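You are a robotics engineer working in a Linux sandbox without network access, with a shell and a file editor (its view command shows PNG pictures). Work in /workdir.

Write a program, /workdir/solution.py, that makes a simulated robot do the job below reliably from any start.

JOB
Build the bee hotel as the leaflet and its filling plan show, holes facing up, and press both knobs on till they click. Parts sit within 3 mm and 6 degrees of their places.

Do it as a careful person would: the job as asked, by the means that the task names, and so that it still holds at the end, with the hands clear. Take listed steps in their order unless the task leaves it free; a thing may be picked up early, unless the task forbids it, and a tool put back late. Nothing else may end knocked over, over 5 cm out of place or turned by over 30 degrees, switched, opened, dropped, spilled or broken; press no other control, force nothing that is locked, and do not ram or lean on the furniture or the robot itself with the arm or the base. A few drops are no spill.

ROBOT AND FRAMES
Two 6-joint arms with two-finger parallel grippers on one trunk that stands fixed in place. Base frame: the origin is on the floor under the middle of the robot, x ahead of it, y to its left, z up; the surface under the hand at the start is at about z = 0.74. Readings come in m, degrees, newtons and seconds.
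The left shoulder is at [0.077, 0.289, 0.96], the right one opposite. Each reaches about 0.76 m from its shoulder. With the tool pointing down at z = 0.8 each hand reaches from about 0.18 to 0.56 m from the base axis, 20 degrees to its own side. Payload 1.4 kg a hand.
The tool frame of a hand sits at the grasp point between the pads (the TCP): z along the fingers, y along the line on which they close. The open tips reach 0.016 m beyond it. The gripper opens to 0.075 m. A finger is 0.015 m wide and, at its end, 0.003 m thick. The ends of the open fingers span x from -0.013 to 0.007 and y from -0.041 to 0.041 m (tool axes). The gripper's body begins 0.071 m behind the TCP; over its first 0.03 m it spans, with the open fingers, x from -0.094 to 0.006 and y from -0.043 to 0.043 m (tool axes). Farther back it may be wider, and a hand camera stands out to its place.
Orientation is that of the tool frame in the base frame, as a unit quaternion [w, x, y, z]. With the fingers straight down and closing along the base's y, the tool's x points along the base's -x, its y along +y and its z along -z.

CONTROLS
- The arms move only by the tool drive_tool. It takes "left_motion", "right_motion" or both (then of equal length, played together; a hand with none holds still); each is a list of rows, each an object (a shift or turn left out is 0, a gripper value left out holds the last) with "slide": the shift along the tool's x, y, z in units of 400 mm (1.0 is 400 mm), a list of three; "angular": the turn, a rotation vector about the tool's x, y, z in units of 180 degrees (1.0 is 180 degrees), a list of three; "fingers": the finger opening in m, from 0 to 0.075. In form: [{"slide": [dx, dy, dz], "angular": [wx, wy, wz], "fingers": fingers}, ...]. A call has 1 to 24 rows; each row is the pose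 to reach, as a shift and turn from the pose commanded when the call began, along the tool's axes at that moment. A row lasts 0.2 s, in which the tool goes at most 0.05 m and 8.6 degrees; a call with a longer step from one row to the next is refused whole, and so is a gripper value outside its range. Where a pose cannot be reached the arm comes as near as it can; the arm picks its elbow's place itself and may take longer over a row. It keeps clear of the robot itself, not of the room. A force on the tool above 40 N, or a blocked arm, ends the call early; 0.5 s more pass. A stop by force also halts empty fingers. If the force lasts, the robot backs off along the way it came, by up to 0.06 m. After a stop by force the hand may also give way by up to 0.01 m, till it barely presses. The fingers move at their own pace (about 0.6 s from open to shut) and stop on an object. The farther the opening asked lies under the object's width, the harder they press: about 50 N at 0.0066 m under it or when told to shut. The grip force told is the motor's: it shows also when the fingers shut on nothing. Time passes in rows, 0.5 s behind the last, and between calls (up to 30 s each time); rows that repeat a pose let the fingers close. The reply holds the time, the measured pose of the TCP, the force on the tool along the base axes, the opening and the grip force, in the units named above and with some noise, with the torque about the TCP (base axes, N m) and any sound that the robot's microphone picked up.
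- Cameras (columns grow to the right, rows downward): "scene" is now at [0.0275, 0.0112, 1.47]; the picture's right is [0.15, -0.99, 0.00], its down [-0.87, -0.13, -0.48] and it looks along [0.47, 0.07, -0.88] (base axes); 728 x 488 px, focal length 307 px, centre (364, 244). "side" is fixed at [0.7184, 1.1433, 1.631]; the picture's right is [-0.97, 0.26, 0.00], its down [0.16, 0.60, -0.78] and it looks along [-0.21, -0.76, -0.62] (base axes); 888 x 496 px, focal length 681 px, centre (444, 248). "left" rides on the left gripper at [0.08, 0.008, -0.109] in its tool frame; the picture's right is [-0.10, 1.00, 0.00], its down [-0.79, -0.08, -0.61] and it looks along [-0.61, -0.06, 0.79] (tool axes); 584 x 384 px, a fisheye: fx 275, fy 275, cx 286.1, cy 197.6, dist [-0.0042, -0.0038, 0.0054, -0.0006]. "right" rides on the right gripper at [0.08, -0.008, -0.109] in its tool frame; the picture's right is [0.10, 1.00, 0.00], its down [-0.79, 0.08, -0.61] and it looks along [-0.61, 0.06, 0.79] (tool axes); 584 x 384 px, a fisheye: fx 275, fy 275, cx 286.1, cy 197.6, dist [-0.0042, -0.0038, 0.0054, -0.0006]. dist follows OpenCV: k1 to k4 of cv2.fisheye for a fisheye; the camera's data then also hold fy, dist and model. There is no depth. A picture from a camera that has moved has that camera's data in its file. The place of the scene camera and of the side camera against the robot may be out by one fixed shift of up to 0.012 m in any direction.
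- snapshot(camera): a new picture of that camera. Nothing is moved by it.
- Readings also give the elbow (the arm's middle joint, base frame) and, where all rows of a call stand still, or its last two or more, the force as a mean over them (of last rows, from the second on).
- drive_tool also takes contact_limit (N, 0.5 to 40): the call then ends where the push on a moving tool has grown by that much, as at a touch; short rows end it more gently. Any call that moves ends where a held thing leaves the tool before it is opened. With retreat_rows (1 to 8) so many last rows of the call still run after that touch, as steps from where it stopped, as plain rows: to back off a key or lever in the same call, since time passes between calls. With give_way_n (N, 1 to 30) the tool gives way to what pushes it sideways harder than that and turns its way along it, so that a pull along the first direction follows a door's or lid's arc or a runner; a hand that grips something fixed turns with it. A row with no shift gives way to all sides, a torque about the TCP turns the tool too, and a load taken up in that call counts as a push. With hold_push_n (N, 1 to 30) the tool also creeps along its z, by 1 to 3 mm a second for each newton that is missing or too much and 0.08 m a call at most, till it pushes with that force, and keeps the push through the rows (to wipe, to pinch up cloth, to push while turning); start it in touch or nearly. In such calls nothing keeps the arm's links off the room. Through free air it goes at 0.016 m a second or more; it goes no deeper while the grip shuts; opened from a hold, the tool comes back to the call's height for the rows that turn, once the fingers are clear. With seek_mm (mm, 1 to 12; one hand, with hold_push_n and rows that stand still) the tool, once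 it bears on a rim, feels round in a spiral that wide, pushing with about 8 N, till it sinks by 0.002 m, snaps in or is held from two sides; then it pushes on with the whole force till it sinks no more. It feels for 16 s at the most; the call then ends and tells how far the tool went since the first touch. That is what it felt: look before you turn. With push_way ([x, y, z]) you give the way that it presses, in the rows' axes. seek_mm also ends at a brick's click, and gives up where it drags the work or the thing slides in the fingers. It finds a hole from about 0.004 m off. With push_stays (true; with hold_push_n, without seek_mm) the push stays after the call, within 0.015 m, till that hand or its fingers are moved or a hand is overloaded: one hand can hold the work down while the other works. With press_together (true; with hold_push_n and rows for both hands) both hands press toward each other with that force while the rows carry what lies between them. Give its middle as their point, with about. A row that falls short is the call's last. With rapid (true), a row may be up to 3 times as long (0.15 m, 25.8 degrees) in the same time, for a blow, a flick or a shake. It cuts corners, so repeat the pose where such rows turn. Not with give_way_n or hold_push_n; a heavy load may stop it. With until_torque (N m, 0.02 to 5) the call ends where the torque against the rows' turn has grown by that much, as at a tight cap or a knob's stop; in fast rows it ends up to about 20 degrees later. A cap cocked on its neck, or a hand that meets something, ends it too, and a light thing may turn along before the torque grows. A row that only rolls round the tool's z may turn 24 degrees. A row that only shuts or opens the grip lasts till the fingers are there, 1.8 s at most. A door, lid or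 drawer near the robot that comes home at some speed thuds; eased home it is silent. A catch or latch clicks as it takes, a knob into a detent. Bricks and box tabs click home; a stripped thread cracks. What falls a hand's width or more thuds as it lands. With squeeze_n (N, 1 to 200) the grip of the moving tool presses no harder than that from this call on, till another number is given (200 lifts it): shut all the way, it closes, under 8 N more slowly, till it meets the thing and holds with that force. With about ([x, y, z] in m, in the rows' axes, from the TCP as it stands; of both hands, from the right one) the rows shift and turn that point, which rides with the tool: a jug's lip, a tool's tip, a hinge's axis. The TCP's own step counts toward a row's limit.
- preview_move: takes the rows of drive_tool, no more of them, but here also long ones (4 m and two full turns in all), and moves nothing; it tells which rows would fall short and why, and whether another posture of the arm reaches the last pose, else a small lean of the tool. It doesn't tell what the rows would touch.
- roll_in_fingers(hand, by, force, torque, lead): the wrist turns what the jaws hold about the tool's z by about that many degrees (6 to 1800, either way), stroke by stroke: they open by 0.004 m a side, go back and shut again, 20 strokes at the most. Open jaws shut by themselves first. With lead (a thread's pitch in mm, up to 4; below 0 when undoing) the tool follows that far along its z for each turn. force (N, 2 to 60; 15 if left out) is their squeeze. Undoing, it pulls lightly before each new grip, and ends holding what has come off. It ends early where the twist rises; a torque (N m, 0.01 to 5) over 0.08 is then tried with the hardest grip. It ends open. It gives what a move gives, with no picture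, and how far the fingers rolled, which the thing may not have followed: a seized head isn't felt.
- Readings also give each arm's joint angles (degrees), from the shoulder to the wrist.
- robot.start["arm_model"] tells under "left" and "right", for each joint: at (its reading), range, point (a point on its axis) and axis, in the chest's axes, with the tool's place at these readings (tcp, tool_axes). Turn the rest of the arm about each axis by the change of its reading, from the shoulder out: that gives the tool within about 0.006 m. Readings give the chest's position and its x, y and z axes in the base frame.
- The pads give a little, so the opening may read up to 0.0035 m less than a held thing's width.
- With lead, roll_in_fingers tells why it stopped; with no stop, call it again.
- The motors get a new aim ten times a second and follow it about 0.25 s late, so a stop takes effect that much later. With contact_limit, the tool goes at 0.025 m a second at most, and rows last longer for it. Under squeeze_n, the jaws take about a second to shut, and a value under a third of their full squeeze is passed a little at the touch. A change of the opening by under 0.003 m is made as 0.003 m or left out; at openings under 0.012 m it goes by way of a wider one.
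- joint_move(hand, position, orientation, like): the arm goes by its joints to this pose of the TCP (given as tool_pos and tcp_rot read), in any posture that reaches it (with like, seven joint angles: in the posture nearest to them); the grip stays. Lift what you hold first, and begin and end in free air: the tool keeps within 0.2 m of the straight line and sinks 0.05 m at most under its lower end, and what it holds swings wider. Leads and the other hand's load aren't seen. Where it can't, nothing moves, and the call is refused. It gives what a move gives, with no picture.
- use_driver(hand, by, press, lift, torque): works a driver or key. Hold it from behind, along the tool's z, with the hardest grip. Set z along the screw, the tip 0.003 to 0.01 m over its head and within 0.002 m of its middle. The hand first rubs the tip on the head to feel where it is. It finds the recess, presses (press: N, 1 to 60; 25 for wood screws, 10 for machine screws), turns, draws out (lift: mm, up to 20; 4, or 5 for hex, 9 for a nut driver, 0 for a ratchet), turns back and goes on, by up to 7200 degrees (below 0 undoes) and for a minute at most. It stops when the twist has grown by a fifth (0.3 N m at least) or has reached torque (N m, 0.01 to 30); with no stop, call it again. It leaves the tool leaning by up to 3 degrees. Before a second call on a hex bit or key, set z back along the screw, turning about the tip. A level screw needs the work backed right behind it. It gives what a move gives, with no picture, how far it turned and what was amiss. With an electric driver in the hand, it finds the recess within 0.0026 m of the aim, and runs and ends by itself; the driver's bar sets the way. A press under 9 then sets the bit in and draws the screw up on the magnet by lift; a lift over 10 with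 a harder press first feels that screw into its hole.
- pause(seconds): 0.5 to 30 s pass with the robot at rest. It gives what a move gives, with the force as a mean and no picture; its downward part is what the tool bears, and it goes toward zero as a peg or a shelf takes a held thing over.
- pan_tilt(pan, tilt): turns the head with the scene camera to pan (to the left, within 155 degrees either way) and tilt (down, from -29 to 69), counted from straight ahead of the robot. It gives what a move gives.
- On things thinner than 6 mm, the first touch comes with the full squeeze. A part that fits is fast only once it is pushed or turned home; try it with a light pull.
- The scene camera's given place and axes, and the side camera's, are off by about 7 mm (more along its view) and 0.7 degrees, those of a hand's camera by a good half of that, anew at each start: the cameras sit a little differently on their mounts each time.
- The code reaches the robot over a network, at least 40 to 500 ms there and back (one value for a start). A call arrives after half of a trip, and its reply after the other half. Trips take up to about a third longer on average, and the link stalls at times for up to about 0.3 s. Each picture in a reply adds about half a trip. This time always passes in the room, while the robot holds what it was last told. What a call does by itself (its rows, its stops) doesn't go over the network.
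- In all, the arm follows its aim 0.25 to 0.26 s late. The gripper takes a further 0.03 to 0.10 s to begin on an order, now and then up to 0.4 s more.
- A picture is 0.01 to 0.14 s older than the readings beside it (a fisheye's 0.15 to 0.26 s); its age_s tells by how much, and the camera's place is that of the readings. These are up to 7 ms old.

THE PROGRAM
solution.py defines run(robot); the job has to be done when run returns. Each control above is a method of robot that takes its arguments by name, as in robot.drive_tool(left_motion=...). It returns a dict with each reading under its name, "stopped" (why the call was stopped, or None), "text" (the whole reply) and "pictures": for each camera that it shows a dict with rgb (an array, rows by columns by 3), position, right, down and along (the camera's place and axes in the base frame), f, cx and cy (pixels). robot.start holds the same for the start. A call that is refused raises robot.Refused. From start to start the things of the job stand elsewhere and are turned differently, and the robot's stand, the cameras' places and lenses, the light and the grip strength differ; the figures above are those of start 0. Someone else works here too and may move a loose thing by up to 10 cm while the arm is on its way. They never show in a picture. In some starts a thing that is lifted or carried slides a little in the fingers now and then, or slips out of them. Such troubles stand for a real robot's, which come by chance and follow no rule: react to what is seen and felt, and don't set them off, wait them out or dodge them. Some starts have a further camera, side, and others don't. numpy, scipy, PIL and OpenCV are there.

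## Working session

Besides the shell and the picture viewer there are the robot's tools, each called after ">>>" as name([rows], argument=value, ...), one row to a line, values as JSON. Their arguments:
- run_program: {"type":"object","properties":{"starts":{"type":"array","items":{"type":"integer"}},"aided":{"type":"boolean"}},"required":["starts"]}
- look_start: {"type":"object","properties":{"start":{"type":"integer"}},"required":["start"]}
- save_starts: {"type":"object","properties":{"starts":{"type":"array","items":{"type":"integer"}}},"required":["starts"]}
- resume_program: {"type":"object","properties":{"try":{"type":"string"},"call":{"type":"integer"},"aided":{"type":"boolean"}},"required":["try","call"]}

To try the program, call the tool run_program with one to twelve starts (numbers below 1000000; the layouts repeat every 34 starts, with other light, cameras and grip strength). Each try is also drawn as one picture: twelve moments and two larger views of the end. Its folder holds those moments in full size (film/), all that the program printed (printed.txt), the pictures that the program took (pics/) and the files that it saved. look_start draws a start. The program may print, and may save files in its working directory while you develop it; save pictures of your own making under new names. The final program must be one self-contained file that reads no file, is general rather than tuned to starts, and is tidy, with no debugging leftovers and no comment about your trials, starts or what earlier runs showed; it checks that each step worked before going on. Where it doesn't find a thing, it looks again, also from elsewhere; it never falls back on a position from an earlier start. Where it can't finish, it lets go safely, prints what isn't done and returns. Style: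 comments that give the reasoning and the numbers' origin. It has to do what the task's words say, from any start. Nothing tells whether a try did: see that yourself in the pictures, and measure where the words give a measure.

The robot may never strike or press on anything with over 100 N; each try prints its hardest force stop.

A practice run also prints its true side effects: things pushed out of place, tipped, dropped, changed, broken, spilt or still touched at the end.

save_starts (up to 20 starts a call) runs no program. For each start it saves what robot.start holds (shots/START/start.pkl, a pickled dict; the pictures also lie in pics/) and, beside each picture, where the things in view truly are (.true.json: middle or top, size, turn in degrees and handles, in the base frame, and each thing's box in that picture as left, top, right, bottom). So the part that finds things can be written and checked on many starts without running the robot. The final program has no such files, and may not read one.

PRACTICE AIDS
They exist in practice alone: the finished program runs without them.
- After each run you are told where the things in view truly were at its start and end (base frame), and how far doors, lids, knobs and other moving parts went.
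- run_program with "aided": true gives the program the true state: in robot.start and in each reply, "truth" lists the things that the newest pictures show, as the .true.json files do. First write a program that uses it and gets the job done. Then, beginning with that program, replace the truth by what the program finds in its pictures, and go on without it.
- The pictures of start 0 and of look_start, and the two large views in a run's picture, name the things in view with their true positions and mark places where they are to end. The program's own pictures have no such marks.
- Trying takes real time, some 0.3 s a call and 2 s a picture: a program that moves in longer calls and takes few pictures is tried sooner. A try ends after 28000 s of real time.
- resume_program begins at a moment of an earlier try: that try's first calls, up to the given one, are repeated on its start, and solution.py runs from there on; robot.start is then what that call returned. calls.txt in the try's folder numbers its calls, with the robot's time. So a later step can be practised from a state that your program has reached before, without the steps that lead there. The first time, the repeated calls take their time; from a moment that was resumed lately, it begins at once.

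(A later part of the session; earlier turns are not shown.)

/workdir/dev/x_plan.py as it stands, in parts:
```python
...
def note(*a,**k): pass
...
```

>>> run_program(starts=[205,206,207,208,209,210,211,212,213,214,215,216])

```text
start 205: the program ran to its end; ended at 1407 s after 500 calls; force stops 0; side effects: none; picture: runs/035_start205/film.png
truly, at the start (base frame, m): long divider middle [0.269, -0.308, 0.776], turned -91.0 degrees; short divider middle [0.355, -0.309, 0.776], turned -91.0 degrees; long divider middle [0.312, -0.309, 0.776], turned -91.0 degrees; short divider middle [0.398, -0.31, 0.776], turned -91.0 degrees; drilled block middle [0.459, -0.395, 0.782], turned -94.0 degrees; clay block middle [0.528, 0.144, 0.782], turned -167.0 degrees; drilled block middle [0.284, -0.454, 0.782], turned 148.0 degrees; reed bundle middle [0.379, -0.441, 0.782], turned 81.0 degrees; drilled log middle [0.531, -0.228, 0.783], turned 73.0 degrees; reed bundle middle [0.527, -0.432, 0.782], turned 102.0 degrees; drilled log middle [0.563, 0.343, 0.783], turned -137.0 degrees; reed bundle middle [0.516, -0.302, 0.782], turned -76.0 degrees; drilled block middle [0.38, 0.48, 0.782], turned -143.0 degrees; bird guard middle [0.369, 0.217, 0.754], turned -90.0 degrees; red knob middle [0.51, 0.27, 0.751], turned 100.0 degrees; red knob middle [0.271, 0.4, 0.751], turned 170.0 degrees
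truly, at the end (base frame, m): long divider middle [0.439, -0.051, 0.778], turned 90.0 degrees; short divider middle [0.41, -0.021, 0.778], turned 179.0 degrees; long divider middle [0.381, -0.05, 0.778], turned 90.0 degrees; short divider middle [0.41, -0.079, 0.778], turned 180.0 degrees; drilled block middle [0.353, -0.109, 0.79], turned 0.0 degrees; clay block middle [0.353, -0.048, 0.79], turned 90.0 degrees; drilled block middle [0.468, -0.109, 0.79], turned -180.0 degrees; reed bundle middle [0.41, -0.109, 0.79], turned 134.0 degrees; drilled log middle [0.409, -0.051, 0.79], turned 23.0 degrees; reed bundle middle [0.41, 0.009, 0.79], turned 177.0 degrees; drilled log middle [0.467, 0.009, 0.791], turned -169.0 degrees; reed bundle middle [0.467, -0.05, 0.79], turned 48.0 degrees; drilled block middle [0.353, 0.009, 0.79], turned 90.0 degrees; bird guard middle [0.409, -0.05, 0.859], turned -90.0 degrees; red knob middle [0.41, 0.056, 0.869], turned -34.0 degrees; red knob middle [0.41, -0.156, 0.869], turned 154.0 degrees
reed bundles: reeds 3 is not where it was
The bee hotel is built and both knobs have clicked.

start 206: the program ran to its end; ended at 1355 s after 479 calls; force stops 0; side effects: none; picture: runs/035_start206/film.png
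truly, at the start (base frame, m): long divider middle [0.204, -0.471, 0.776], turned -90.0 degrees; short divider middle [0.29, -0.471, 0.776], turned -90.0 degrees; long divider middle [0.247, -0.471, 0.776], turned -90.0 degrees; short divider middle [0.333, -0.471, 0.776], turned -90.0 degrees; drilled block middle [0.411, -0.562, 0.782], turned -5.0 degrees; clay block middle [0.442, 0.013, 0.782], turned 5.0 degrees; drilled block middle [0.38, -0.625, 0.782], turned -89.0 degrees; reed bundle middle [0.484, -0.536, 0.782], turned -163.0 degrees; drilled log middle [0.431, -0.316, 0.783], turned -82.0 degrees; reed bundle middle [0.465, -0.409, 0.782], turned 145.0 degrees; drilled log middle [0.353, 0.299, 0.783], turned 34.0 degrees; reed bundle middle [0.527, -0.319, 0.782], turned -144.0 degrees; drilled block middle [0.551, 0.186, 0.782], turned -174.0 degrees; bird guard middle [0.284, 0.128, 0.754], turned -90.0 degrees; red knob middle [0.582, 0.257, 0.751], turned 141.0 degrees; red knob middle [0.223, 0.368, 0.751], turned 53.0 degrees
truly, at the end (base frame, m): long divider middle [0.389, -0.15, 0.778], turned 90.0 degrees; short divider middle [0.36, -0.121, 0.778], turned 1.0 degrees; long divider middle [0.331, -0.151, 0.778], turned 90.0 degrees; short divider middle [0.36, -0.18, 0.778], turned 1.0 degrees; drilled block middle [0.418, -0.209, 0.79], turned 180.0 degrees; clay block middle [0.302, -0.152, 0.79], turned 1.0 degrees; drilled block middle [0.302, -0.209, 0.79], turned 0.0 degrees; reed bundle middle [0.36, -0.092, 0.79], turned -22.0 degrees; drilled log middle [0.358, -0.151, 0.79], turned -146.0 degrees; reed bundle middle [0.418, -0.151, 0.79], turned -80.0 degrees; drilled log middle [0.418, -0.092, 0.791], turned -97.0 degrees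; reed bundle middle [0.36, -0.208, 0.79], turned -155.0 degrees; drilled block middle [0.303, -0.094, 0.79], turned 90.0 degrees; bird guard middle [0.36, -0.151, 0.859], turned -90.0 degrees; red knob middle [0.36, -0.044, 0.869], turned -3.0 degrees; red knob middle [0.36, -0.256, 0.869], turned -52.0 degrees
The bee hotel is built and both knobs have clicked.

start 207: the program ran to its end; ended at 1769 s after 607 calls; force stops 0; side effects: none; picture: runs/035_start207/film.png
truly, at the start (base frame, m): long divider middle [0.291, -0.481, 0.776], turned -63.0 degrees; short divider middle [0.368, -0.443, 0.776], turned -63.0 degrees; long divider middle [0.329, -0.462, 0.776], turned -63.0 degrees; short divider middle [0.406, -0.423, 0.776], turned -63.0 degrees; drilled block middle [0.505, -0.453, 0.782], turned 86.0 degrees; clay block middle [0.545, 0.116, 0.782], turned -106.0 degrees; drilled block middle [0.498, -0.375, 0.782], turned 8.0 degrees; reed bundle middle [0.51, -0.538, 0.782], turned -47.0 degrees; drilled log middle [0.569, -0.446, 0.783], turned -101.0 degrees; reed bundle middle [0.483, -0.622, 0.782], turned 69.0 degrees; drilled log middle [0.668, 0.112, 0.783], turned 1.0 degrees; reed bundle middle [0.259, -0.273, 0.782], turned -92.0 degrees; drilled block middle [0.693, 0.265, 0.782], turned -60.0 degrees; bird guard middle [0.351, 0.149, 0.754], turned 90.0 degrees; red knob middle [0.393, 0.335, 0.751], turned -169.0 degrees; red knob middle [0.305, 0.338, 0.751], turned -59.0 degrees
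truly, at the end (base frame, m): long divider middle [0.439, -0.15, 0.778], turned 90.0 degrees; short divider middle [0.41, -0.121, 0.778], turned 0.0 degrees; long divider middle [0.381, -0.15, 0.778], turned 90.0 degrees; short divider middle [0.41, -0.179, 0.778], turned 0.0 degrees; drilled block middle [0.469, -0.209, 0.79], turned 180.0 degrees; clay block middle [0.353, -0.152, 0.79], turned 90.0 degrees; drilled block middle [0.352, -0.092, 0.79], turned 90.0 degrees; reed bundle middle [0.468, -0.149, 0.79], turned 78.0 degrees; drilled log middle [0.409, -0.15, 0.79], turned -57.0 degrees; reed bundle middle [0.411, -0.092, 0.79], turned 122.0 degrees; drilled log middle [0.468, -0.093, 0.791], turned 5.0 degrees; reed bundle middle [0.409, -0.208, 0.79], turned 34.0 degrees; drilled block middle [0.352, -0.208, 0.79], turned -90.0 degrees; bird guard middle [0.41, -0.15, 0.859], turned 90.0 degrees; red knob middle [0.41, -0.044, 0.869], turned 72.0 degrees; red knob middle [0.41, -0.256, 0.869], turned -172.0 degrees
clay and drilled blocks: the left arm's move was cut short (stopped in row 10 (left hand): the held thing left the tool)
clay and drilled blocks: the right arm's move was cut short (stopped in row 6 (right hand): the held thing left the tool)
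bird guard: the right arm's move was cut short (stopped in row 14 (right hand): the held thing left the tool)
The bee hotel is built and both knobs have clicked.

start 208: the program ran to its end; ended at 1519 s after 468 calls; force stops 0; side effects: none; picture: runs/035_start208/film.png
truly, at the start (base frame, m): long divider middle [0.278, -0.296, 0.776], turned -104.0 degrees; short divider middle [0.361, -0.317, 0.776], turned -104.0 degrees; long divider middle [0.319, -0.306, 0.776], turned -104.0 degrees; short divider middle [0.403, -0.327, 0.776], turned -104.0 degrees; drilled block middle [0.583, -0.384, 0.782], turned -158.0 degrees; clay block middle [0.497, 0.255, 0.782], turned 110.0 degrees; drilled block middle [0.492, -0.305, 0.782], turned -100.0 degrees; reed bundle middle [0.364, -0.473, 0.782], turned 156.0 degrees; drilled log middle [0.266, -0.024, 0.783], turned -100.0 degrees; reed bundle middle [0.48, -0.159, 0.782], turned -88.0 degrees; drilled log middle [0.376, 0.445, 0.783], turned 113.0 degrees; reed bundle middle [0.575, -0.186, 0.782], turned 84.0 degrees; drilled block middle [0.644, 0.336, 0.782], turned -72.0 degrees; bird guard middle [0.33, 0.255, 0.754], turned -92.0 degrees; red knob middle [0.5, 0.438, 0.751], turned -24.0 degrees; red knob middle [0.242, 0.454, 0.751], turned 160.0 degrees
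truly, at the end (base frame, m): long divider middle [0.439, 0.0, 0.778], turned -90.0 degrees; short divider middle [0.41, 0.028, 0.778], turned 179.0 degrees; long divider middle [0.381, 0.0, 0.778], turned -90.0 degrees; short divider middle [0.41, -0.029, 0.778], turned 179.0 degrees; drilled block middle [0.353, -0.058, 0.79], turned -90.0 degrees; clay block middle [0.352, 0.0, 0.79], turned 0.0 degrees; drilled block middle [0.353, 0.057, 0.79], turned 0.0 degrees; reed bundle middle [0.468, 0.0, 0.79], turned -58.0 degrees; drilled log middle [0.41, 0.0, 0.79], turned 42.0 degrees; reed bundle middle [0.41, 0.059, 0.79], turned -170.0 degrees; drilled log middle [0.468, 0.059, 0.791], turned -29.0 degrees; reed bundle middle [0.409, -0.057, 0.79], turned 35.0 degrees; drilled block middle [0.469, -0.059, 0.79], turned 179.0 degrees; bird guard middle [0.41, 0.0, 0.859], turned -90.0 degrees; red knob middle [0.41, 0.106, 0.869], turned -142.0 degrees; red knob middle [0.41, -0.106, 0.869], turned -11.0 degrees
The bee hotel is built and both knobs have clicked.

start 209: the program ran to its end; ended at 1381 s after 495 calls; force stops 0; side effects: none; picture: runs/035_start209/film.png
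truly, at the start (base frame, m): long divider middle [0.287, -0.17, 0.776], turned -84.0 degrees; short divider middle [0.373, -0.161, 0.776], turned -84.0 degrees; long divider middle [0.33, -0.165, 0.776], turned -84.0 degrees; short divider middle [0.415, -0.157, 0.776], turned -84.0 degrees; drilled block middle [0.517, -0.28, 0.782], turned 6.0 degrees; clay block middle [0.618, 0.36, 0.782], turned 166.0 degrees; drilled block middle [0.502, -0.198, 0.782], turned -87.0 degrees; reed bundle middle [0.431, -0.364, 0.782], turned 108.0 degrees; drilled log middle [0.62, -0.243, 0.783], turned -163.0 degrees; reed bundle middle [0.631, -0.17, 0.782], turned -18.0 degrees; drilled log middle [0.631, 0.568, 0.783], turned -17.0 degrees; reed bundle middle [0.493, -0.1, 0.782], turned -69.0 degrees; drilled block middle [0.422, 0.556, 0.782], turned 142.0 degrees; bird guard middle [0.363, 0.364, 0.754], turned -84.0 degrees; red knob middle [0.526, 0.347, 0.751], turned -55.0 degrees; red knob middle [0.327, 0.602, 0.751], turned -2.0 degrees
truly, at the end (base frame, m): long divider middle [0.489, 0.101, 0.778], turned -90.0 degrees; short divider middle [0.459, 0.071, 0.778], turned 0.0 degrees; long divider middle [0.431, 0.101, 0.778], turned -90.0 degrees; short divider middle [0.459, 0.129, 0.778], turned 0.0 degrees; drilled block middle [0.403, 0.158, 0.79], turned 90.0 degrees; clay block middle [0.401, 0.101, 0.79], turned 90.0 degrees; drilled block middle [0.403, 0.043, 0.79], turned -90.0 degrees; reed bundle middle [0.459, 0.157, 0.79], turned 90.0 degrees; drilled log middle [0.462, 0.101, 0.79], turned 145.0 degrees; reed bundle middle [0.46, 0.042, 0.79], turned -33.0 degrees; drilled log middle [0.518, 0.159, 0.791], turned -107.0 degrees; reed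 bundle middle [0.519, 0.102, 0.79], turned -118.0 degrees; drilled block middle [0.519, 0.041, 0.79], turned 90.0 degrees; bird guard middle [0.461, 0.099, 0.859], turned 90.0 degrees; red knob middle [0.46, -0.006, 0.869], turned -135.0 degrees; red knob middle [0.46, 0.206, 0.869], turned 23.0 degrees
clay and drilled blocks: block 3 is not where it was
The bee hotel is built and both knobs have clicked.

start 210: the program ran to its end; ended at 1279 s after 455 calls; force stops 0; side effects: none; picture: runs/035_start210/film.png
truly, at the start (base frame, m): long divider middle [0.235, -0.2, 0.776], turned -128.0 degrees; short divider middle [0.303, -0.253, 0.776], turned -128.0 degrees; long divider middle [0.269, -0.227, 0.776], turned -128.0 degrees; short divider middle [0.337, -0.279, 0.776], turned -128.0 degrees; drilled block middle [0.456, -0.164, 0.782], turned 32.0 degrees; clay block middle [0.449, 0.256, 0.782], turned -123.0 degrees; drilled block middle [0.436, -0.301, 0.782], turned -168.0 degrees; reed bundle middle [0.456, -0.427, 0.782], turned 179.0 degrees; drilled log middle [0.517, -0.282, 0.783], turned 161.0 degrees; reed bundle middle [0.388, -0.424, 0.782], turned -74.0 degrees; drilled log middle [0.465, 0.53, 0.783], turned 173.0 degrees; reed bundle middle [0.202, 0.041, 0.782], turned -9.0 degrees; drilled block middle [0.567, 0.497, 0.782], turned -50.0 degrees; bird guard middle [0.306, 0.319, 0.754], turned -93.0 degrees; red knob middle [0.323, 0.605, 0.751], turned 51.0 degrees; red knob middle [0.515, 0.255, 0.751], turned -104.0 degrees
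truly, at the end (base frame, m): long divider middle [0.331, 0.05, 0.778], turned -90.0 degrees; short divider middle [0.36, 0.079, 0.778], turned 180.0 degrees; long divider middle [0.389, 0.05, 0.778], turned -90.0 degrees; short divider middle [0.361, 0.021, 0.778], turned 180.0 degrees; drilled block middle [0.302, 0.108, 0.79], turned 90.0 degrees; clay block middle [0.302, 0.051, 0.79], turned 180.0 degrees; drilled block middle [0.302, -0.009, 0.79], turned -90.0 degrees; reed bundle middle [0.359, -0.008, 0.79], turned -134.0 degrees; drilled log middle [0.359, 0.05, 0.79], turned -168.0 degrees; reed bundle middle [0.359, 0.108, 0.79], turned -51.0 degrees; drilled log middle [0.417, 0.108, 0.791], turned 154.0 degrees; reed bundle middle [0.417, 0.05, 0.79], turned -98.0 degrees; drilled block middle [0.418, -0.008, 0.79], turned -90.0 degrees; bird guard middle [0.36, 0.049, 0.859], turned 90.0 degrees; red knob middle [0.36, 0.156, 0.869], turned -102.0 degrees; red knob middle [0.36, -0.056, 0.869], turned -84.0 degrees
The bee hotel is built and both knobs have clicked.

start 211: the program ran to its end; ended at 1592 s after 559 calls; force stops 0; side effects: none; picture: runs/035_start211/film.png
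truly, at the start (base frame, m): long divider middle [0.25, -0.304, 0.776], turned -80.0 degrees; short divider middle [0.335, -0.289, 0.776], turned -80.0 degrees; long divider middle [0.292, -0.296, 0.776], turned -80.0 degrees; short divider middle [0.377, -0.281, 0.776], turned -80.0 degrees; drilled block middle [0.418, -0.421, 0.782], turned -65.0 degrees; clay block middle [0.532, 0.319, 0.782], turned 166.0 degrees; drilled block middle [0.25, -0.471, 0.782], turned -15.0 degrees; reed bundle middle [0.593, -0.389, 0.782], turned -166.0 degrees; drilled log middle [0.463, -0.223, 0.783], turned 111.0 degrees; reed bundle middle [0.494, -0.307, 0.782], turned -144.0 degrees; drilled log middle [0.507, 0.156, 0.783], turned -8.0 degrees; reed bundle middle [0.603, -0.236, 0.782], turned 9.0 degrees; drilled block middle [0.364, 0.459, 0.782], turned 155.0 degrees; bird guard middle [0.34, 0.216, 0.754], turned -98.0 degrees; red knob middle [0.286, 0.483, 0.751], turned 105.0 degrees; red knob middle [0.545, 0.41, 0.751], turned -89.0 degrees
truly, at the end (base frame, m): long divider middle [0.439, -0.05, 0.778], turned 90.0 degrees; short divider middle [0.41, -0.021, 0.778], turned 0.0 degrees; long divider middle [0.381, -0.05, 0.778], turned -90.0 degrees; short divider middle [0.409, -0.079, 0.778], turned -1.0 degrees; drilled block middle [0.469, -0.109, 0.79], turned 90.0 degrees; clay block middle [0.353, -0.049, 0.79], turned 90.0 degrees; drilled block middle [0.353, -0.109, 0.79], turned 180.0 degrees; reed bundle middle [0.411, -0.108, 0.79], turned -177.0 degrees; drilled log middle [0.41, -0.052, 0.79], turned 123.0 degrees; reed bundle middle [0.41, 0.009, 0.79], turned -21.0 degrees; drilled log middle [0.468, 0.009, 0.791], turned -88.0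 degrees; reed bundle middle [0.469, -0.051, 0.79], turned 90.0 degrees; drilled block middle [0.352, 0.008, 0.79], turned 0.0 degrees; bird guard middle [0.41, -0.051, 0.859], turned -90.0 degrees; red knob middle [0.41, -0.156, 0.869], turned 101.0 degrees; red knob middle [0.41, 0.056, 0.869], turned 171.0 degrees
long dividers: the right arm's move was cut short (stopped in row 12 (right hand): the held thing left the tool)
short dividers: the right arm's move was cut short (stopped in row 12 (right hand): the held thing left the tool)
bird guard: the left arm's move was cut short (stopped in row 17 (left hand): the held thing left the tool)
The bee hotel is built and both knobs have clicked.

start 212: the program ran to its end; ended at 1452 s after 482 calls; force stops 0; side effects: none; picture: runs/035_start212/film.png
truly, at the start (base frame, m): long divider middle [0.298, -0.309, 0.776], turned -86.0 degrees; short divider middle [0.384, -0.302, 0.776], turned -86.0 degrees; long divider middle [0.341, -0.305, 0.776], turned -86.0 degrees; short divider middle [0.427, -0.299, 0.776], turned -86.0 degrees; drilled block middle [0.37, -0.17, 0.782], turned -53.0 degrees; clay block middle [0.572, 0.176, 0.782], turned 68.0 degrees; drilled block middle [0.361, -0.455, 0.782], turned 59.0 degrees; reed bundle middle [0.537, -0.302, 0.782], turned -145.0 degrees; drilled log middle [0.509, -0.226, 0.783], turned -21.0 degrees; reed bundle middle [0.629, -0.283, 0.782], turned -27.0 degrees; drilled log middle [0.659, 0.267, 0.783], turned 42.0 degrees; reed bundle middle [0.539, -0.431, 0.782], turned 94.0 degrees; drilled block middle [0.444, 0.508, 0.782], turned 7.0 degrees; bird guard middle [0.41, 0.297, 0.754], turned -101.0 degrees; red knob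 middle [0.576, 0.386, 0.751], turned 39.0 degrees; red knob middle [0.625, 0.469, 0.751], turned -27.0 degrees
truly, at the end (base frame, m): long divider middle [0.489, 0.0, 0.778], turned 90.0 degrees; short divider middle [0.461, 0.03, 0.778], turned -1.0 degrees; long divider middle [0.431, 0.001, 0.778], turned 90.0 degrees; short divider middle [0.461, -0.028, 0.778], turned 0.0 degrees; drilled block middle [0.517, -0.058, 0.79], turned 0.0 degrees; clay block middle [0.402, 0.001, 0.79], turned 0.0 degrees; drilled block middle [0.402, -0.058, 0.79], turned 180.0 degrees; reed bundle middle [0.459, 0.058, 0.79], turned -25.0 degrees; drilled log middle [0.459, 0.0, 0.79], turned -102.0 degrees; reed bundle middle [0.459, -0.057, 0.79], turned -2.0 degrees; drilled log middle [0.516, 0.058, 0.791], turned -13.0 degrees; reed bundle middle [0.517, 0.0, 0.79], turned -136.0 degrees; drilled block middle [0.402, 0.059, 0.79], turned 180.0 degrees; bird guard middle [0.46, -0.001, 0.859], turned 90.0 degrees; red knob middle [0.46, 0.106, 0.869], turned -56.0 degrees; red knob middle [0.46, -0.106, 0.869], turned -126.0 degrees
The bee hotel is built and both knobs have clicked.

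start 213: the program ran to its end; ended at 1423 s after 512 calls; force stops 0; side effects: none; picture: runs/035_start213/film.png
truly, at the start (base frame, m): long divider middle [0.205, -0.397, 0.776], turned -75.0 degrees; short divider middle [0.289, -0.375, 0.776], turned -75.0 degrees; long divider middle [0.247, -0.386, 0.776], turned -75.0 degrees; short divider middle [0.33, -0.364, 0.776], turned -75.0 degrees; drilled block middle [0.543, -0.38, 0.782], turned -99.0 degrees; clay block middle [0.212, -0.133, 0.782], turned -55.0 degrees; drilled block middle [0.396, -0.536, 0.782], turned -123.0 degrees; reed bundle middle [0.319, -0.561, 0.782], turned -144.0 degrees; drilled log middle [0.189, -0.239, 0.783], turned 77.0 degrees; reed bundle middle [0.44, -0.412, 0.782], turned -162.0 degrees; drilled log middle [0.439, 0.083, 0.783], turned 41.0 degrees; reed bundle middle [0.421, -0.299, 0.782], turned -99.0 degrees; drilled block middle [0.53, 0.276, 0.782], turned -20.0 degrees; bird guard middle [0.268, 0.201, 0.754], turned -97.0 degrees; red knob middle [0.521, 0.112, 0.751], turned 69.0 degrees; red knob middle [0.37, 0.371, 0.751], turned -168.0 degrees
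truly, at the end (base frame, m): long divider middle [0.331, -0.099, 0.778], turned 90.0 degrees; short divider middle [0.36, -0.071, 0.778], turned -1.0 degrees; long divider middle [0.389, -0.1, 0.778], turned 90.0 degrees; short divider middle [0.36, -0.129, 0.778], turned 0.0 degrees; drilled block middle [0.302, -0.157, 0.79], turned -89.0 degrees; clay block middle [0.303, -0.1, 0.79], turned 0.0 degrees; drilled block middle [0.418, -0.158, 0.79], turned -1.0 degrees; reed bundle middle [0.361, -0.158, 0.79], turned 11.0 degrees; drilled log middle [0.419, -0.042, 0.791], turned -133.0 degrees; reed bundle middle [0.361, -0.043, 0.79], turned -24.0 degrees; drilled log middle [0.361, -0.099, 0.79], turned 136.0 degrees; reed bundle middle [0.418, -0.1, 0.79], turned -145.0 degrees; drilled block middle [0.301, -0.041, 0.79], turned 0.0 degrees; bird guard middle [0.36, -0.101, 0.859], turned -90.0 degrees; red knob middle [0.36, 0.006, 0.869], turned -2.0 degrees; red knob middle [0.36, -0.206, 0.869], turned -97.0 degrees
long dividers: long 1 has slid in the fingers
reed bundles: reeds 2 does not seem to be seated
The bee hotel is built and both knobs have clicked.

start 214: the program ran to its end; ended at 1437 s after 497 calls; force stops 0; side effects: none; picture: runs/035_start214/film.png
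truly, at the start (base frame, m): long divider middle [0.319, -0.296, 0.776], turned -81.0 degrees; short divider middle [0.404, -0.282, 0.776], turned -81.0 degrees; long divider middle [0.361, -0.289, 0.776], turned -81.0 degrees; short divider middle [0.446, -0.275, 0.776], turned -81.0 degrees; drilled block middle [0.526, -0.304, 0.782], turned 153.0 degrees; clay block middle [0.63, 0.138, 0.782], turned 40.0 degrees; drilled block middle [0.345, -0.492, 0.782], turned -57.0 degrees; reed bundle middle [0.641, -0.471, 0.782], turned 52.0 degrees; drilled log middle [0.282, -0.09, 0.783], turned 77.0 degrees; reed bundle middle [0.599, -0.387, 0.782], turned -68.0 degrees; drilled log middle [0.292, 0.413, 0.783], turned 160.0 degrees; reed bundle middle [0.615, -0.228, 0.782], turned -177.0 degrees; drilled block middle [0.677, 0.322, 0.782], turned 30.0 degrees; bird guard middle [0.444, 0.235, 0.754], turned -4.0 degrees; red knob middle [0.531, 0.381, 0.751], turned 112.0 degrees; red knob middle [0.455, 0.409, 0.751], turned -34.0 degrees
truly, at the end (base frame, m): long divider middle [0.489, -0.049, 0.778], turned 90.0 degrees; short divider middle [0.46, -0.021, 0.778], turned 0.0 degrees; long divider middle [0.431, -0.049, 0.778], turned 90.0 degrees; short divider middle [0.46, -0.078, 0.778], turned -180.0 degrees; drilled block middle [0.401, -0.107, 0.79], turned -180.0 degrees; clay block middle [0.401, -0.049, 0.79], turned 0.0 degrees; drilled block middle [0.517, -0.107, 0.79], turned 0.0 degrees; reed bundle middle [0.46, -0.107, 0.79], turned 74.0 degrees; drilled log middle [0.459, -0.05, 0.79], turned 20.0 degrees; reed bundle middle [0.46, 0.007, 0.79], turned 25.0 degrees; drilled log middle [0.518, 0.008, 0.791], turned 144.0 degrees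; reed bundle middle [0.518, -0.049, 0.79], turned -100.0 degrees; drilled block middle [0.402, 0.009, 0.79], turned -90.0 degrees; bird guard middle [0.46, -0.051, 0.859], turned -90.0 degrees; red knob middle [0.46, -0.156, 0.869], turned -153.0 degrees; red knob middle [0.46, 0.056, 0.869], turned -95.0 degrees
The bee hotel is built and both knobs have clicked.

start 215: the program ran to its end; ended at 1572 s after 499 calls; force stops 0; side effects: none; picture: runs/035_start215/film.png
truly, at the start (base frame, m): long divider middle [0.279, -0.376, 0.776], turned -92.0 degrees; short divider middle [0.365, -0.38, 0.776], turned -92.0 degrees; long divider middle [0.322, -0.378, 0.776], turned -92.0 degrees; short divider middle [0.408, -0.382, 0.776], turned -92.0 degrees; drilled block middle [0.475, -0.519, 0.782], turned 105.0 degrees; clay block middle [0.549, 0.149, 0.782], turned 129.0 degrees; drilled block middle [0.411, -0.251, 0.782], turned -106.0 degrees; reed bundle middle [0.605, -0.426, 0.782], turned 0.0 degrees; drilled log middle [0.485, -0.284, 0.783], turned 11.0 degrees; reed bundle middle [0.527, -0.396, 0.782], turned -51.0 degrees; drilled log middle [0.538, 0.23, 0.783], turned -117.0 degrees; reed bundle middle [0.594, -0.232, 0.782], turned 161.0 degrees; drilled block middle [0.572, 0.372, 0.782], turned 152.0 degrees; bird guard middle [0.346, 0.237, 0.754], turned -90.0 degrees; red knob middle [0.493, 0.444, 0.751], turned 173.0 degrees; red knob middle [0.67, 0.255, 0.751], turned -120.0 degrees
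truly, at the end (base frame, m): long divider middle [0.488, -0.05, 0.778], turned 90.0 degrees; short divider middle [0.46, -0.021, 0.778], turned -1.0 degrees; long divider middle [0.431, -0.049, 0.778], turned 90.0 degrees; short divider middle [0.459, -0.079, 0.778], turned 0.0 degrees; drilled block middle [0.403, -0.109, 0.79], turned -180.0 degrees; clay block middle [0.402, -0.048, 0.79], turned 91.0 degrees; drilled block middle [0.516, -0.107, 0.79], turned -90.0 degrees; reed bundle middle [0.46, -0.107, 0.79], turned -9.0 degrees; drilled log middle [0.458, -0.05, 0.79], turned 42.0 degrees; reed bundle middle [0.46, 0.009, 0.79], turned 76.0 degrees; drilled log middle [0.518, 0.009, 0.791], turned 142.0 degrees; reed bundle middle [0.518, -0.05, 0.79], turned -104.0 degrees; drilled block middle [0.401, 0.009, 0.79], turned 90.0 degrees; bird guard middle [0.459, -0.051, 0.859], turned -90.0 degrees; red knob middle [0.46, 0.056, 0.869], turned 36.0 degrees; red knob middle [0.46, -0.156, 0.869], turned -82.0 degrees
The bee hotel is built and both knobs have clicked.

start 216: the program ran to its end; ended at 1518 s after 462 calls; force stops 0; side effects: none; picture: runs/035_start216/film.png
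truly, at the start (base frame, m): long divider middle [0.232, -0.237, 0.776], turned -86.0 degrees; short divider middle [0.318, -0.231, 0.776], turned -86.0 degrees; long divider middle [0.275, -0.234, 0.776], turned -86.0 degrees; short divider middle [0.361, -0.229, 0.776], turned -86.0 degrees; drilled block middle [0.583, -0.419, 0.782], turned 26.0 degrees; clay block middle [0.499, 0.218, 0.782], turned 61.0 degrees; drilled block middle [0.292, -0.462, 0.782], turned -2.0 degrees; reed bundle middle [0.59, -0.199, 0.782], turned -53.0 degrees; drilled log middle [0.363, -0.484, 0.783], turned 123.0 degrees; reed bundle middle [0.586, -0.311, 0.782], turned 96.0 degrees; drilled log middle [0.529, 0.329, 0.783], turned 102.0 degrees; reed bundle middle [0.416, -0.364, 0.782], turned -141.0 degrees; drilled block middle [0.687, 0.408, 0.782], turned -39.0 degrees; bird guard middle [0.317, 0.287, 0.754], turned -99.0 degrees; red knob middle [0.52, 0.434, 0.751], turned 156.0 degrees; red knob middle [0.576, 0.239, 0.751], turned -148.0 degrees
truly, at the end (base frame, m): long divider middle [0.439, 0.001, 0.778], turned -90.0 degrees; short divider middle [0.411, 0.029, 0.778], turned 180.0 degrees; long divider middle [0.381, 0.0, 0.778], turned 90.0 degrees; short divider middle [0.411, -0.029, 0.778], turned -179.0 degrees; drilled block middle [0.352, -0.059, 0.79], turned 90.0 degrees; clay block middle [0.351, 0.001, 0.79], turned 0.0 degrees; drilled block middle [0.353, 0.058, 0.79], turned 90.0 degrees; reed bundle middle [0.469, 0.001, 0.79], turned 27.0 degrees; drilled log middle [0.409, 0.0, 0.79], turned 178.0 degrees; reed bundle middle [0.411, 0.059, 0.79], turned 125.0 degrees; drilled log middle [0.469, 0.059, 0.791], turned -5.0 degrees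; reed bundle middle [0.411, -0.059, 0.79], turned -8.0 degrees; drilled block middle [0.468, -0.057, 0.79], turned -179.0 degrees; bird guard middle [0.409, 0.001, 0.859], turned 90.0 degrees; red knob middle [0.41, 0.106, 0.869], turned 131.0 degrees; red knob middle [0.41, -0.106, 0.869], turned 142.0 degrees
The bee hotel is built and both knobs have clicked.
```

```bash
cd /workdir && cmp solution.py runs/035_start207/solution.py && echo "same file as run 035" && grep -c "open(\|pickle\|truth\|imwrite\|dbg\|note(" solution.py; pgrep -fa x_plan; tail -n +1 runs/035_start*/printed.txt | grep -v "^$" | cut -c1-140
```

```text
same file as run 035
0
==> runs/035_start205/printed.txt <==
reed bundles: reeds 3 is not where it was
The bee hotel is built and both knobs have clicked.
==> runs/035_start206/printed.txt <==
The bee hotel is built and both knobs have clicked.
==> runs/035_start207/printed.txt <==
clay and drilled blocks: the left arm's move was cut short (stopped in row 10 (left hand): the held thing left the tool)
clay and drilled blocks: the right arm's move was cut short (stopped in row 6 (right hand): the held thing left the tool)
bird guard: the right arm's move was cut short (stopped in row 14 (right hand): the held thing left the tool)
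The bee hotel is built and both knobs have clicked.
==> runs/035_start208/printed.txt <==
The bee hotel is built and both knobs have clicked.
==> runs/035_start209/printed.txt <==
clay and drilled blocks: block 3 is not where it was
The bee hotel is built and both knobs have clicked.
==> runs/035_start210/printed.txt <==
The bee hotel is built and both knobs have clicked.
==> runs/035_start211/printed.txt <==
long dividers: the right arm's move was cut short (stopped in row 12 (right hand): the held thing left the tool)
short dividers: the right arm's move was cut short (stopped in row 12 (right hand): the held thing left the tool)
bird guard: the left arm's move was cut short (stopped in row 17 (left hand): the held thing left the tool)
The bee hotel is built and both knobs have clicked.
==> runs/035_start212/printed.txt <==
The bee hotel is built and both knobs have clicked.
==> runs/035_start213/printed.txt <==
long dividers: long 1 has slid in the fingers
reed bundles: reeds 2 does not seem to be seated
The bee hotel is built and both knobs have clicked.
==> runs/035_start214/printed.txt <==
The bee hotel is built and both knobs have clicked.
==> runs/035_start215/printed.txt <==
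The bee hotel is built and both knobs have clicked.
==> runs/035_start216/printed.txt <==
The bee hotel is built and both knobs have clicked.
```

View /workdir/runs/035_start207/film.png

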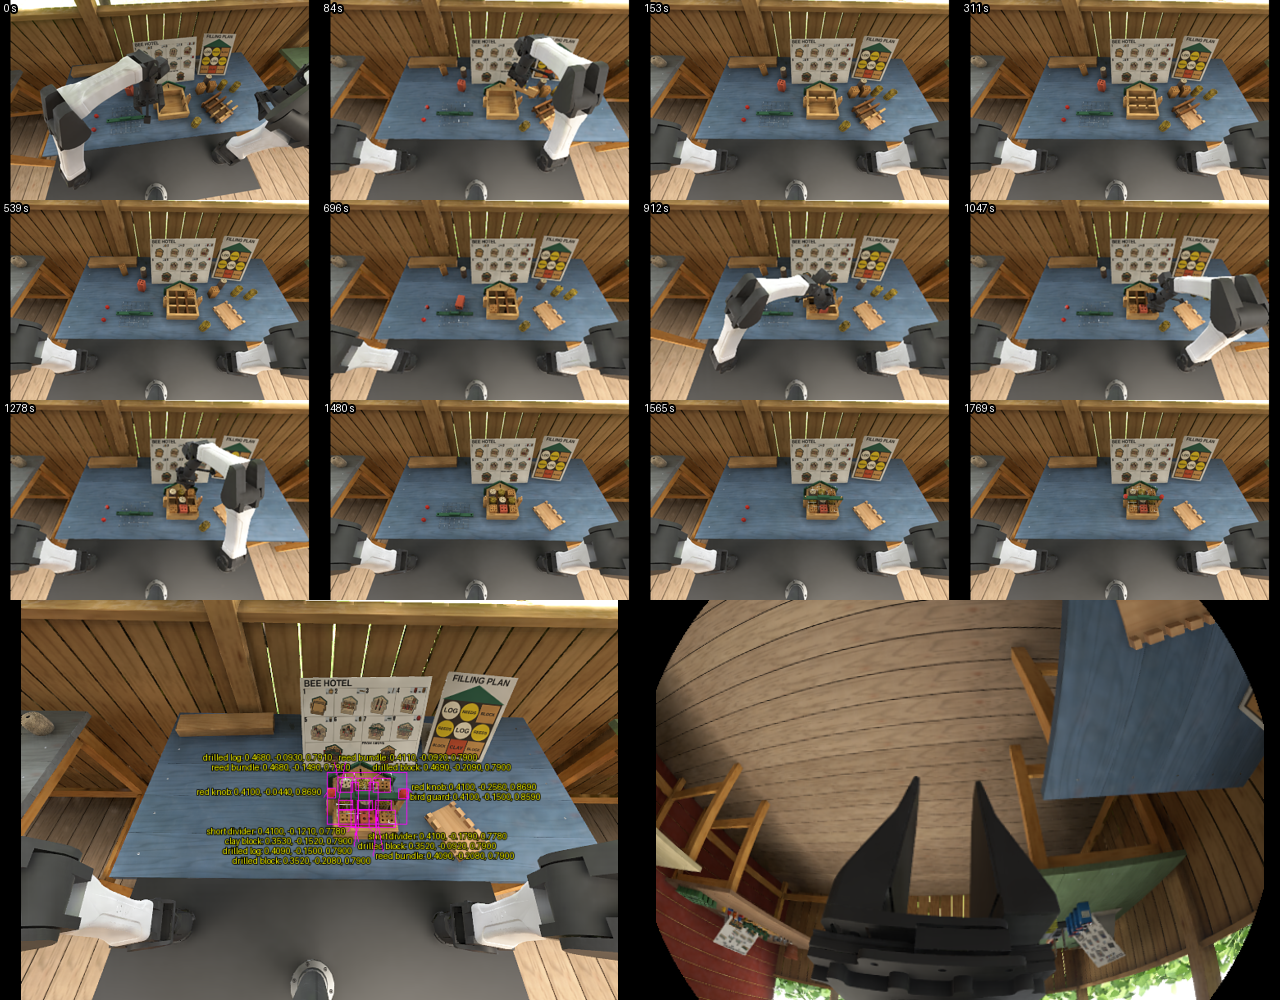

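```bash
cd /workdir && python3 - <<'EOF'
import glob,os,cv2,numpy as np
ims=[]
for s in (207,211,213):
    F=sorted((f for f in glob.glob(f'runs/035_start{s}/pics/*.png') if 'scene' in f),key=lambda f:int(os.path.basename(f).split('_')[0]))
    im=cv2.imread(F[-1]);y={207:-0.15,211:-0.05,213:-0.1}[s];cx=int(364-y*400);cy=250+(20 if s==213 else 0)
    ims.append(cv2.resize(im[cy-65:cy+55,cx-65:cx+65],None,fx=4,fy=4,interpolation=cv2.INTER_CUBIC))
cv2.imwrite('/tmp/end_zoom.png',np.hstack(ims))
EOF
```

```text
(no output)
```

View /tmp/end_zoom.png

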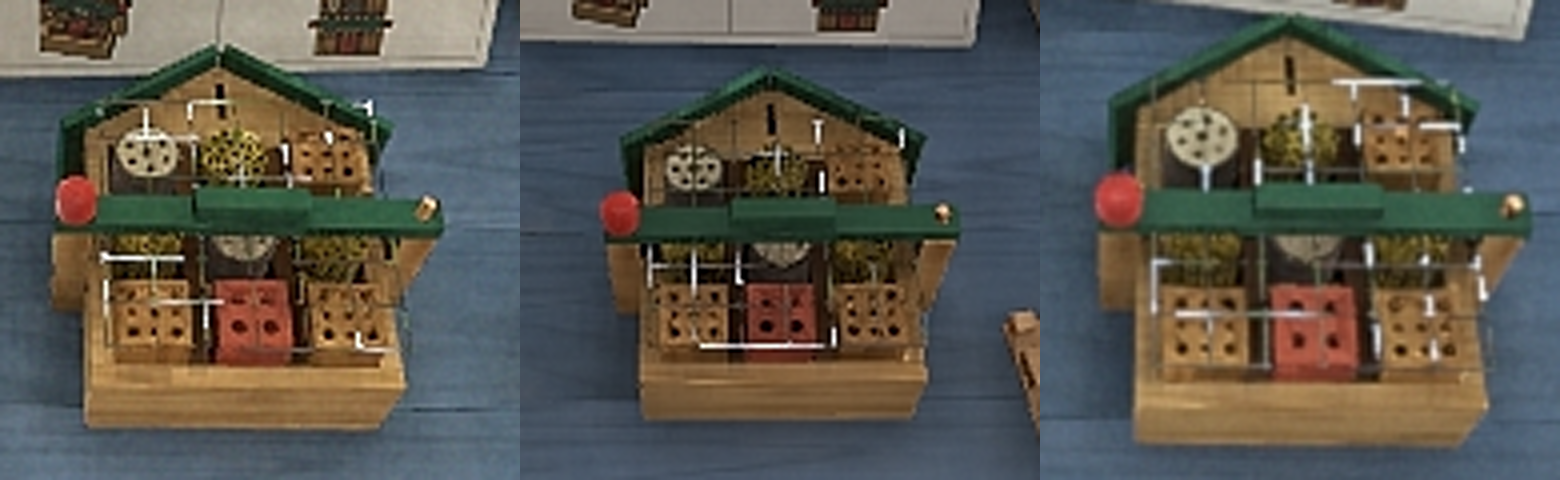

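```bash
cd /workdir && wc -l solution.py && md5sum solution.py && python3 -m py_compile solution.py && echo compiled && ls -d */ | head -30; find . -path ./dev -prune -o -name 'solution.py' -newer /workdir/solution.py -print 2>/dev/null | head; grep -nE "open\(|imwrite|np\.save|pickle|truth|TODO|DEBUG" solution.py | head
```

```text
2281 solution.py
7437924b2200bd9ca0279b7b0f4e410d  solution.py
compiled
__pycache__/
dev/
pics/
runs/
shots/
src/
start0/
tmp/
./runs/035_start207/solution.py
./runs/035_start208/solution.py
./runs/035_start205/solution.py
./runs/035_start210/solution.py
./runs/034_start193/solution.py
./runs/035_start212/solution.py
./runs/035_start211/solution.py
./runs/035_start206/solution.py
./runs/035_start213/solution.py
./runs/035_start214/solution.py
```

```bash
cd /workdir && md5sum runs/034_*/solution.py runs/035_*/solution.py | awk '{print $1}' | sort | uniq -c
```

```text
     14 7437924b2200bd9ca0279b7b0f4e410d
```

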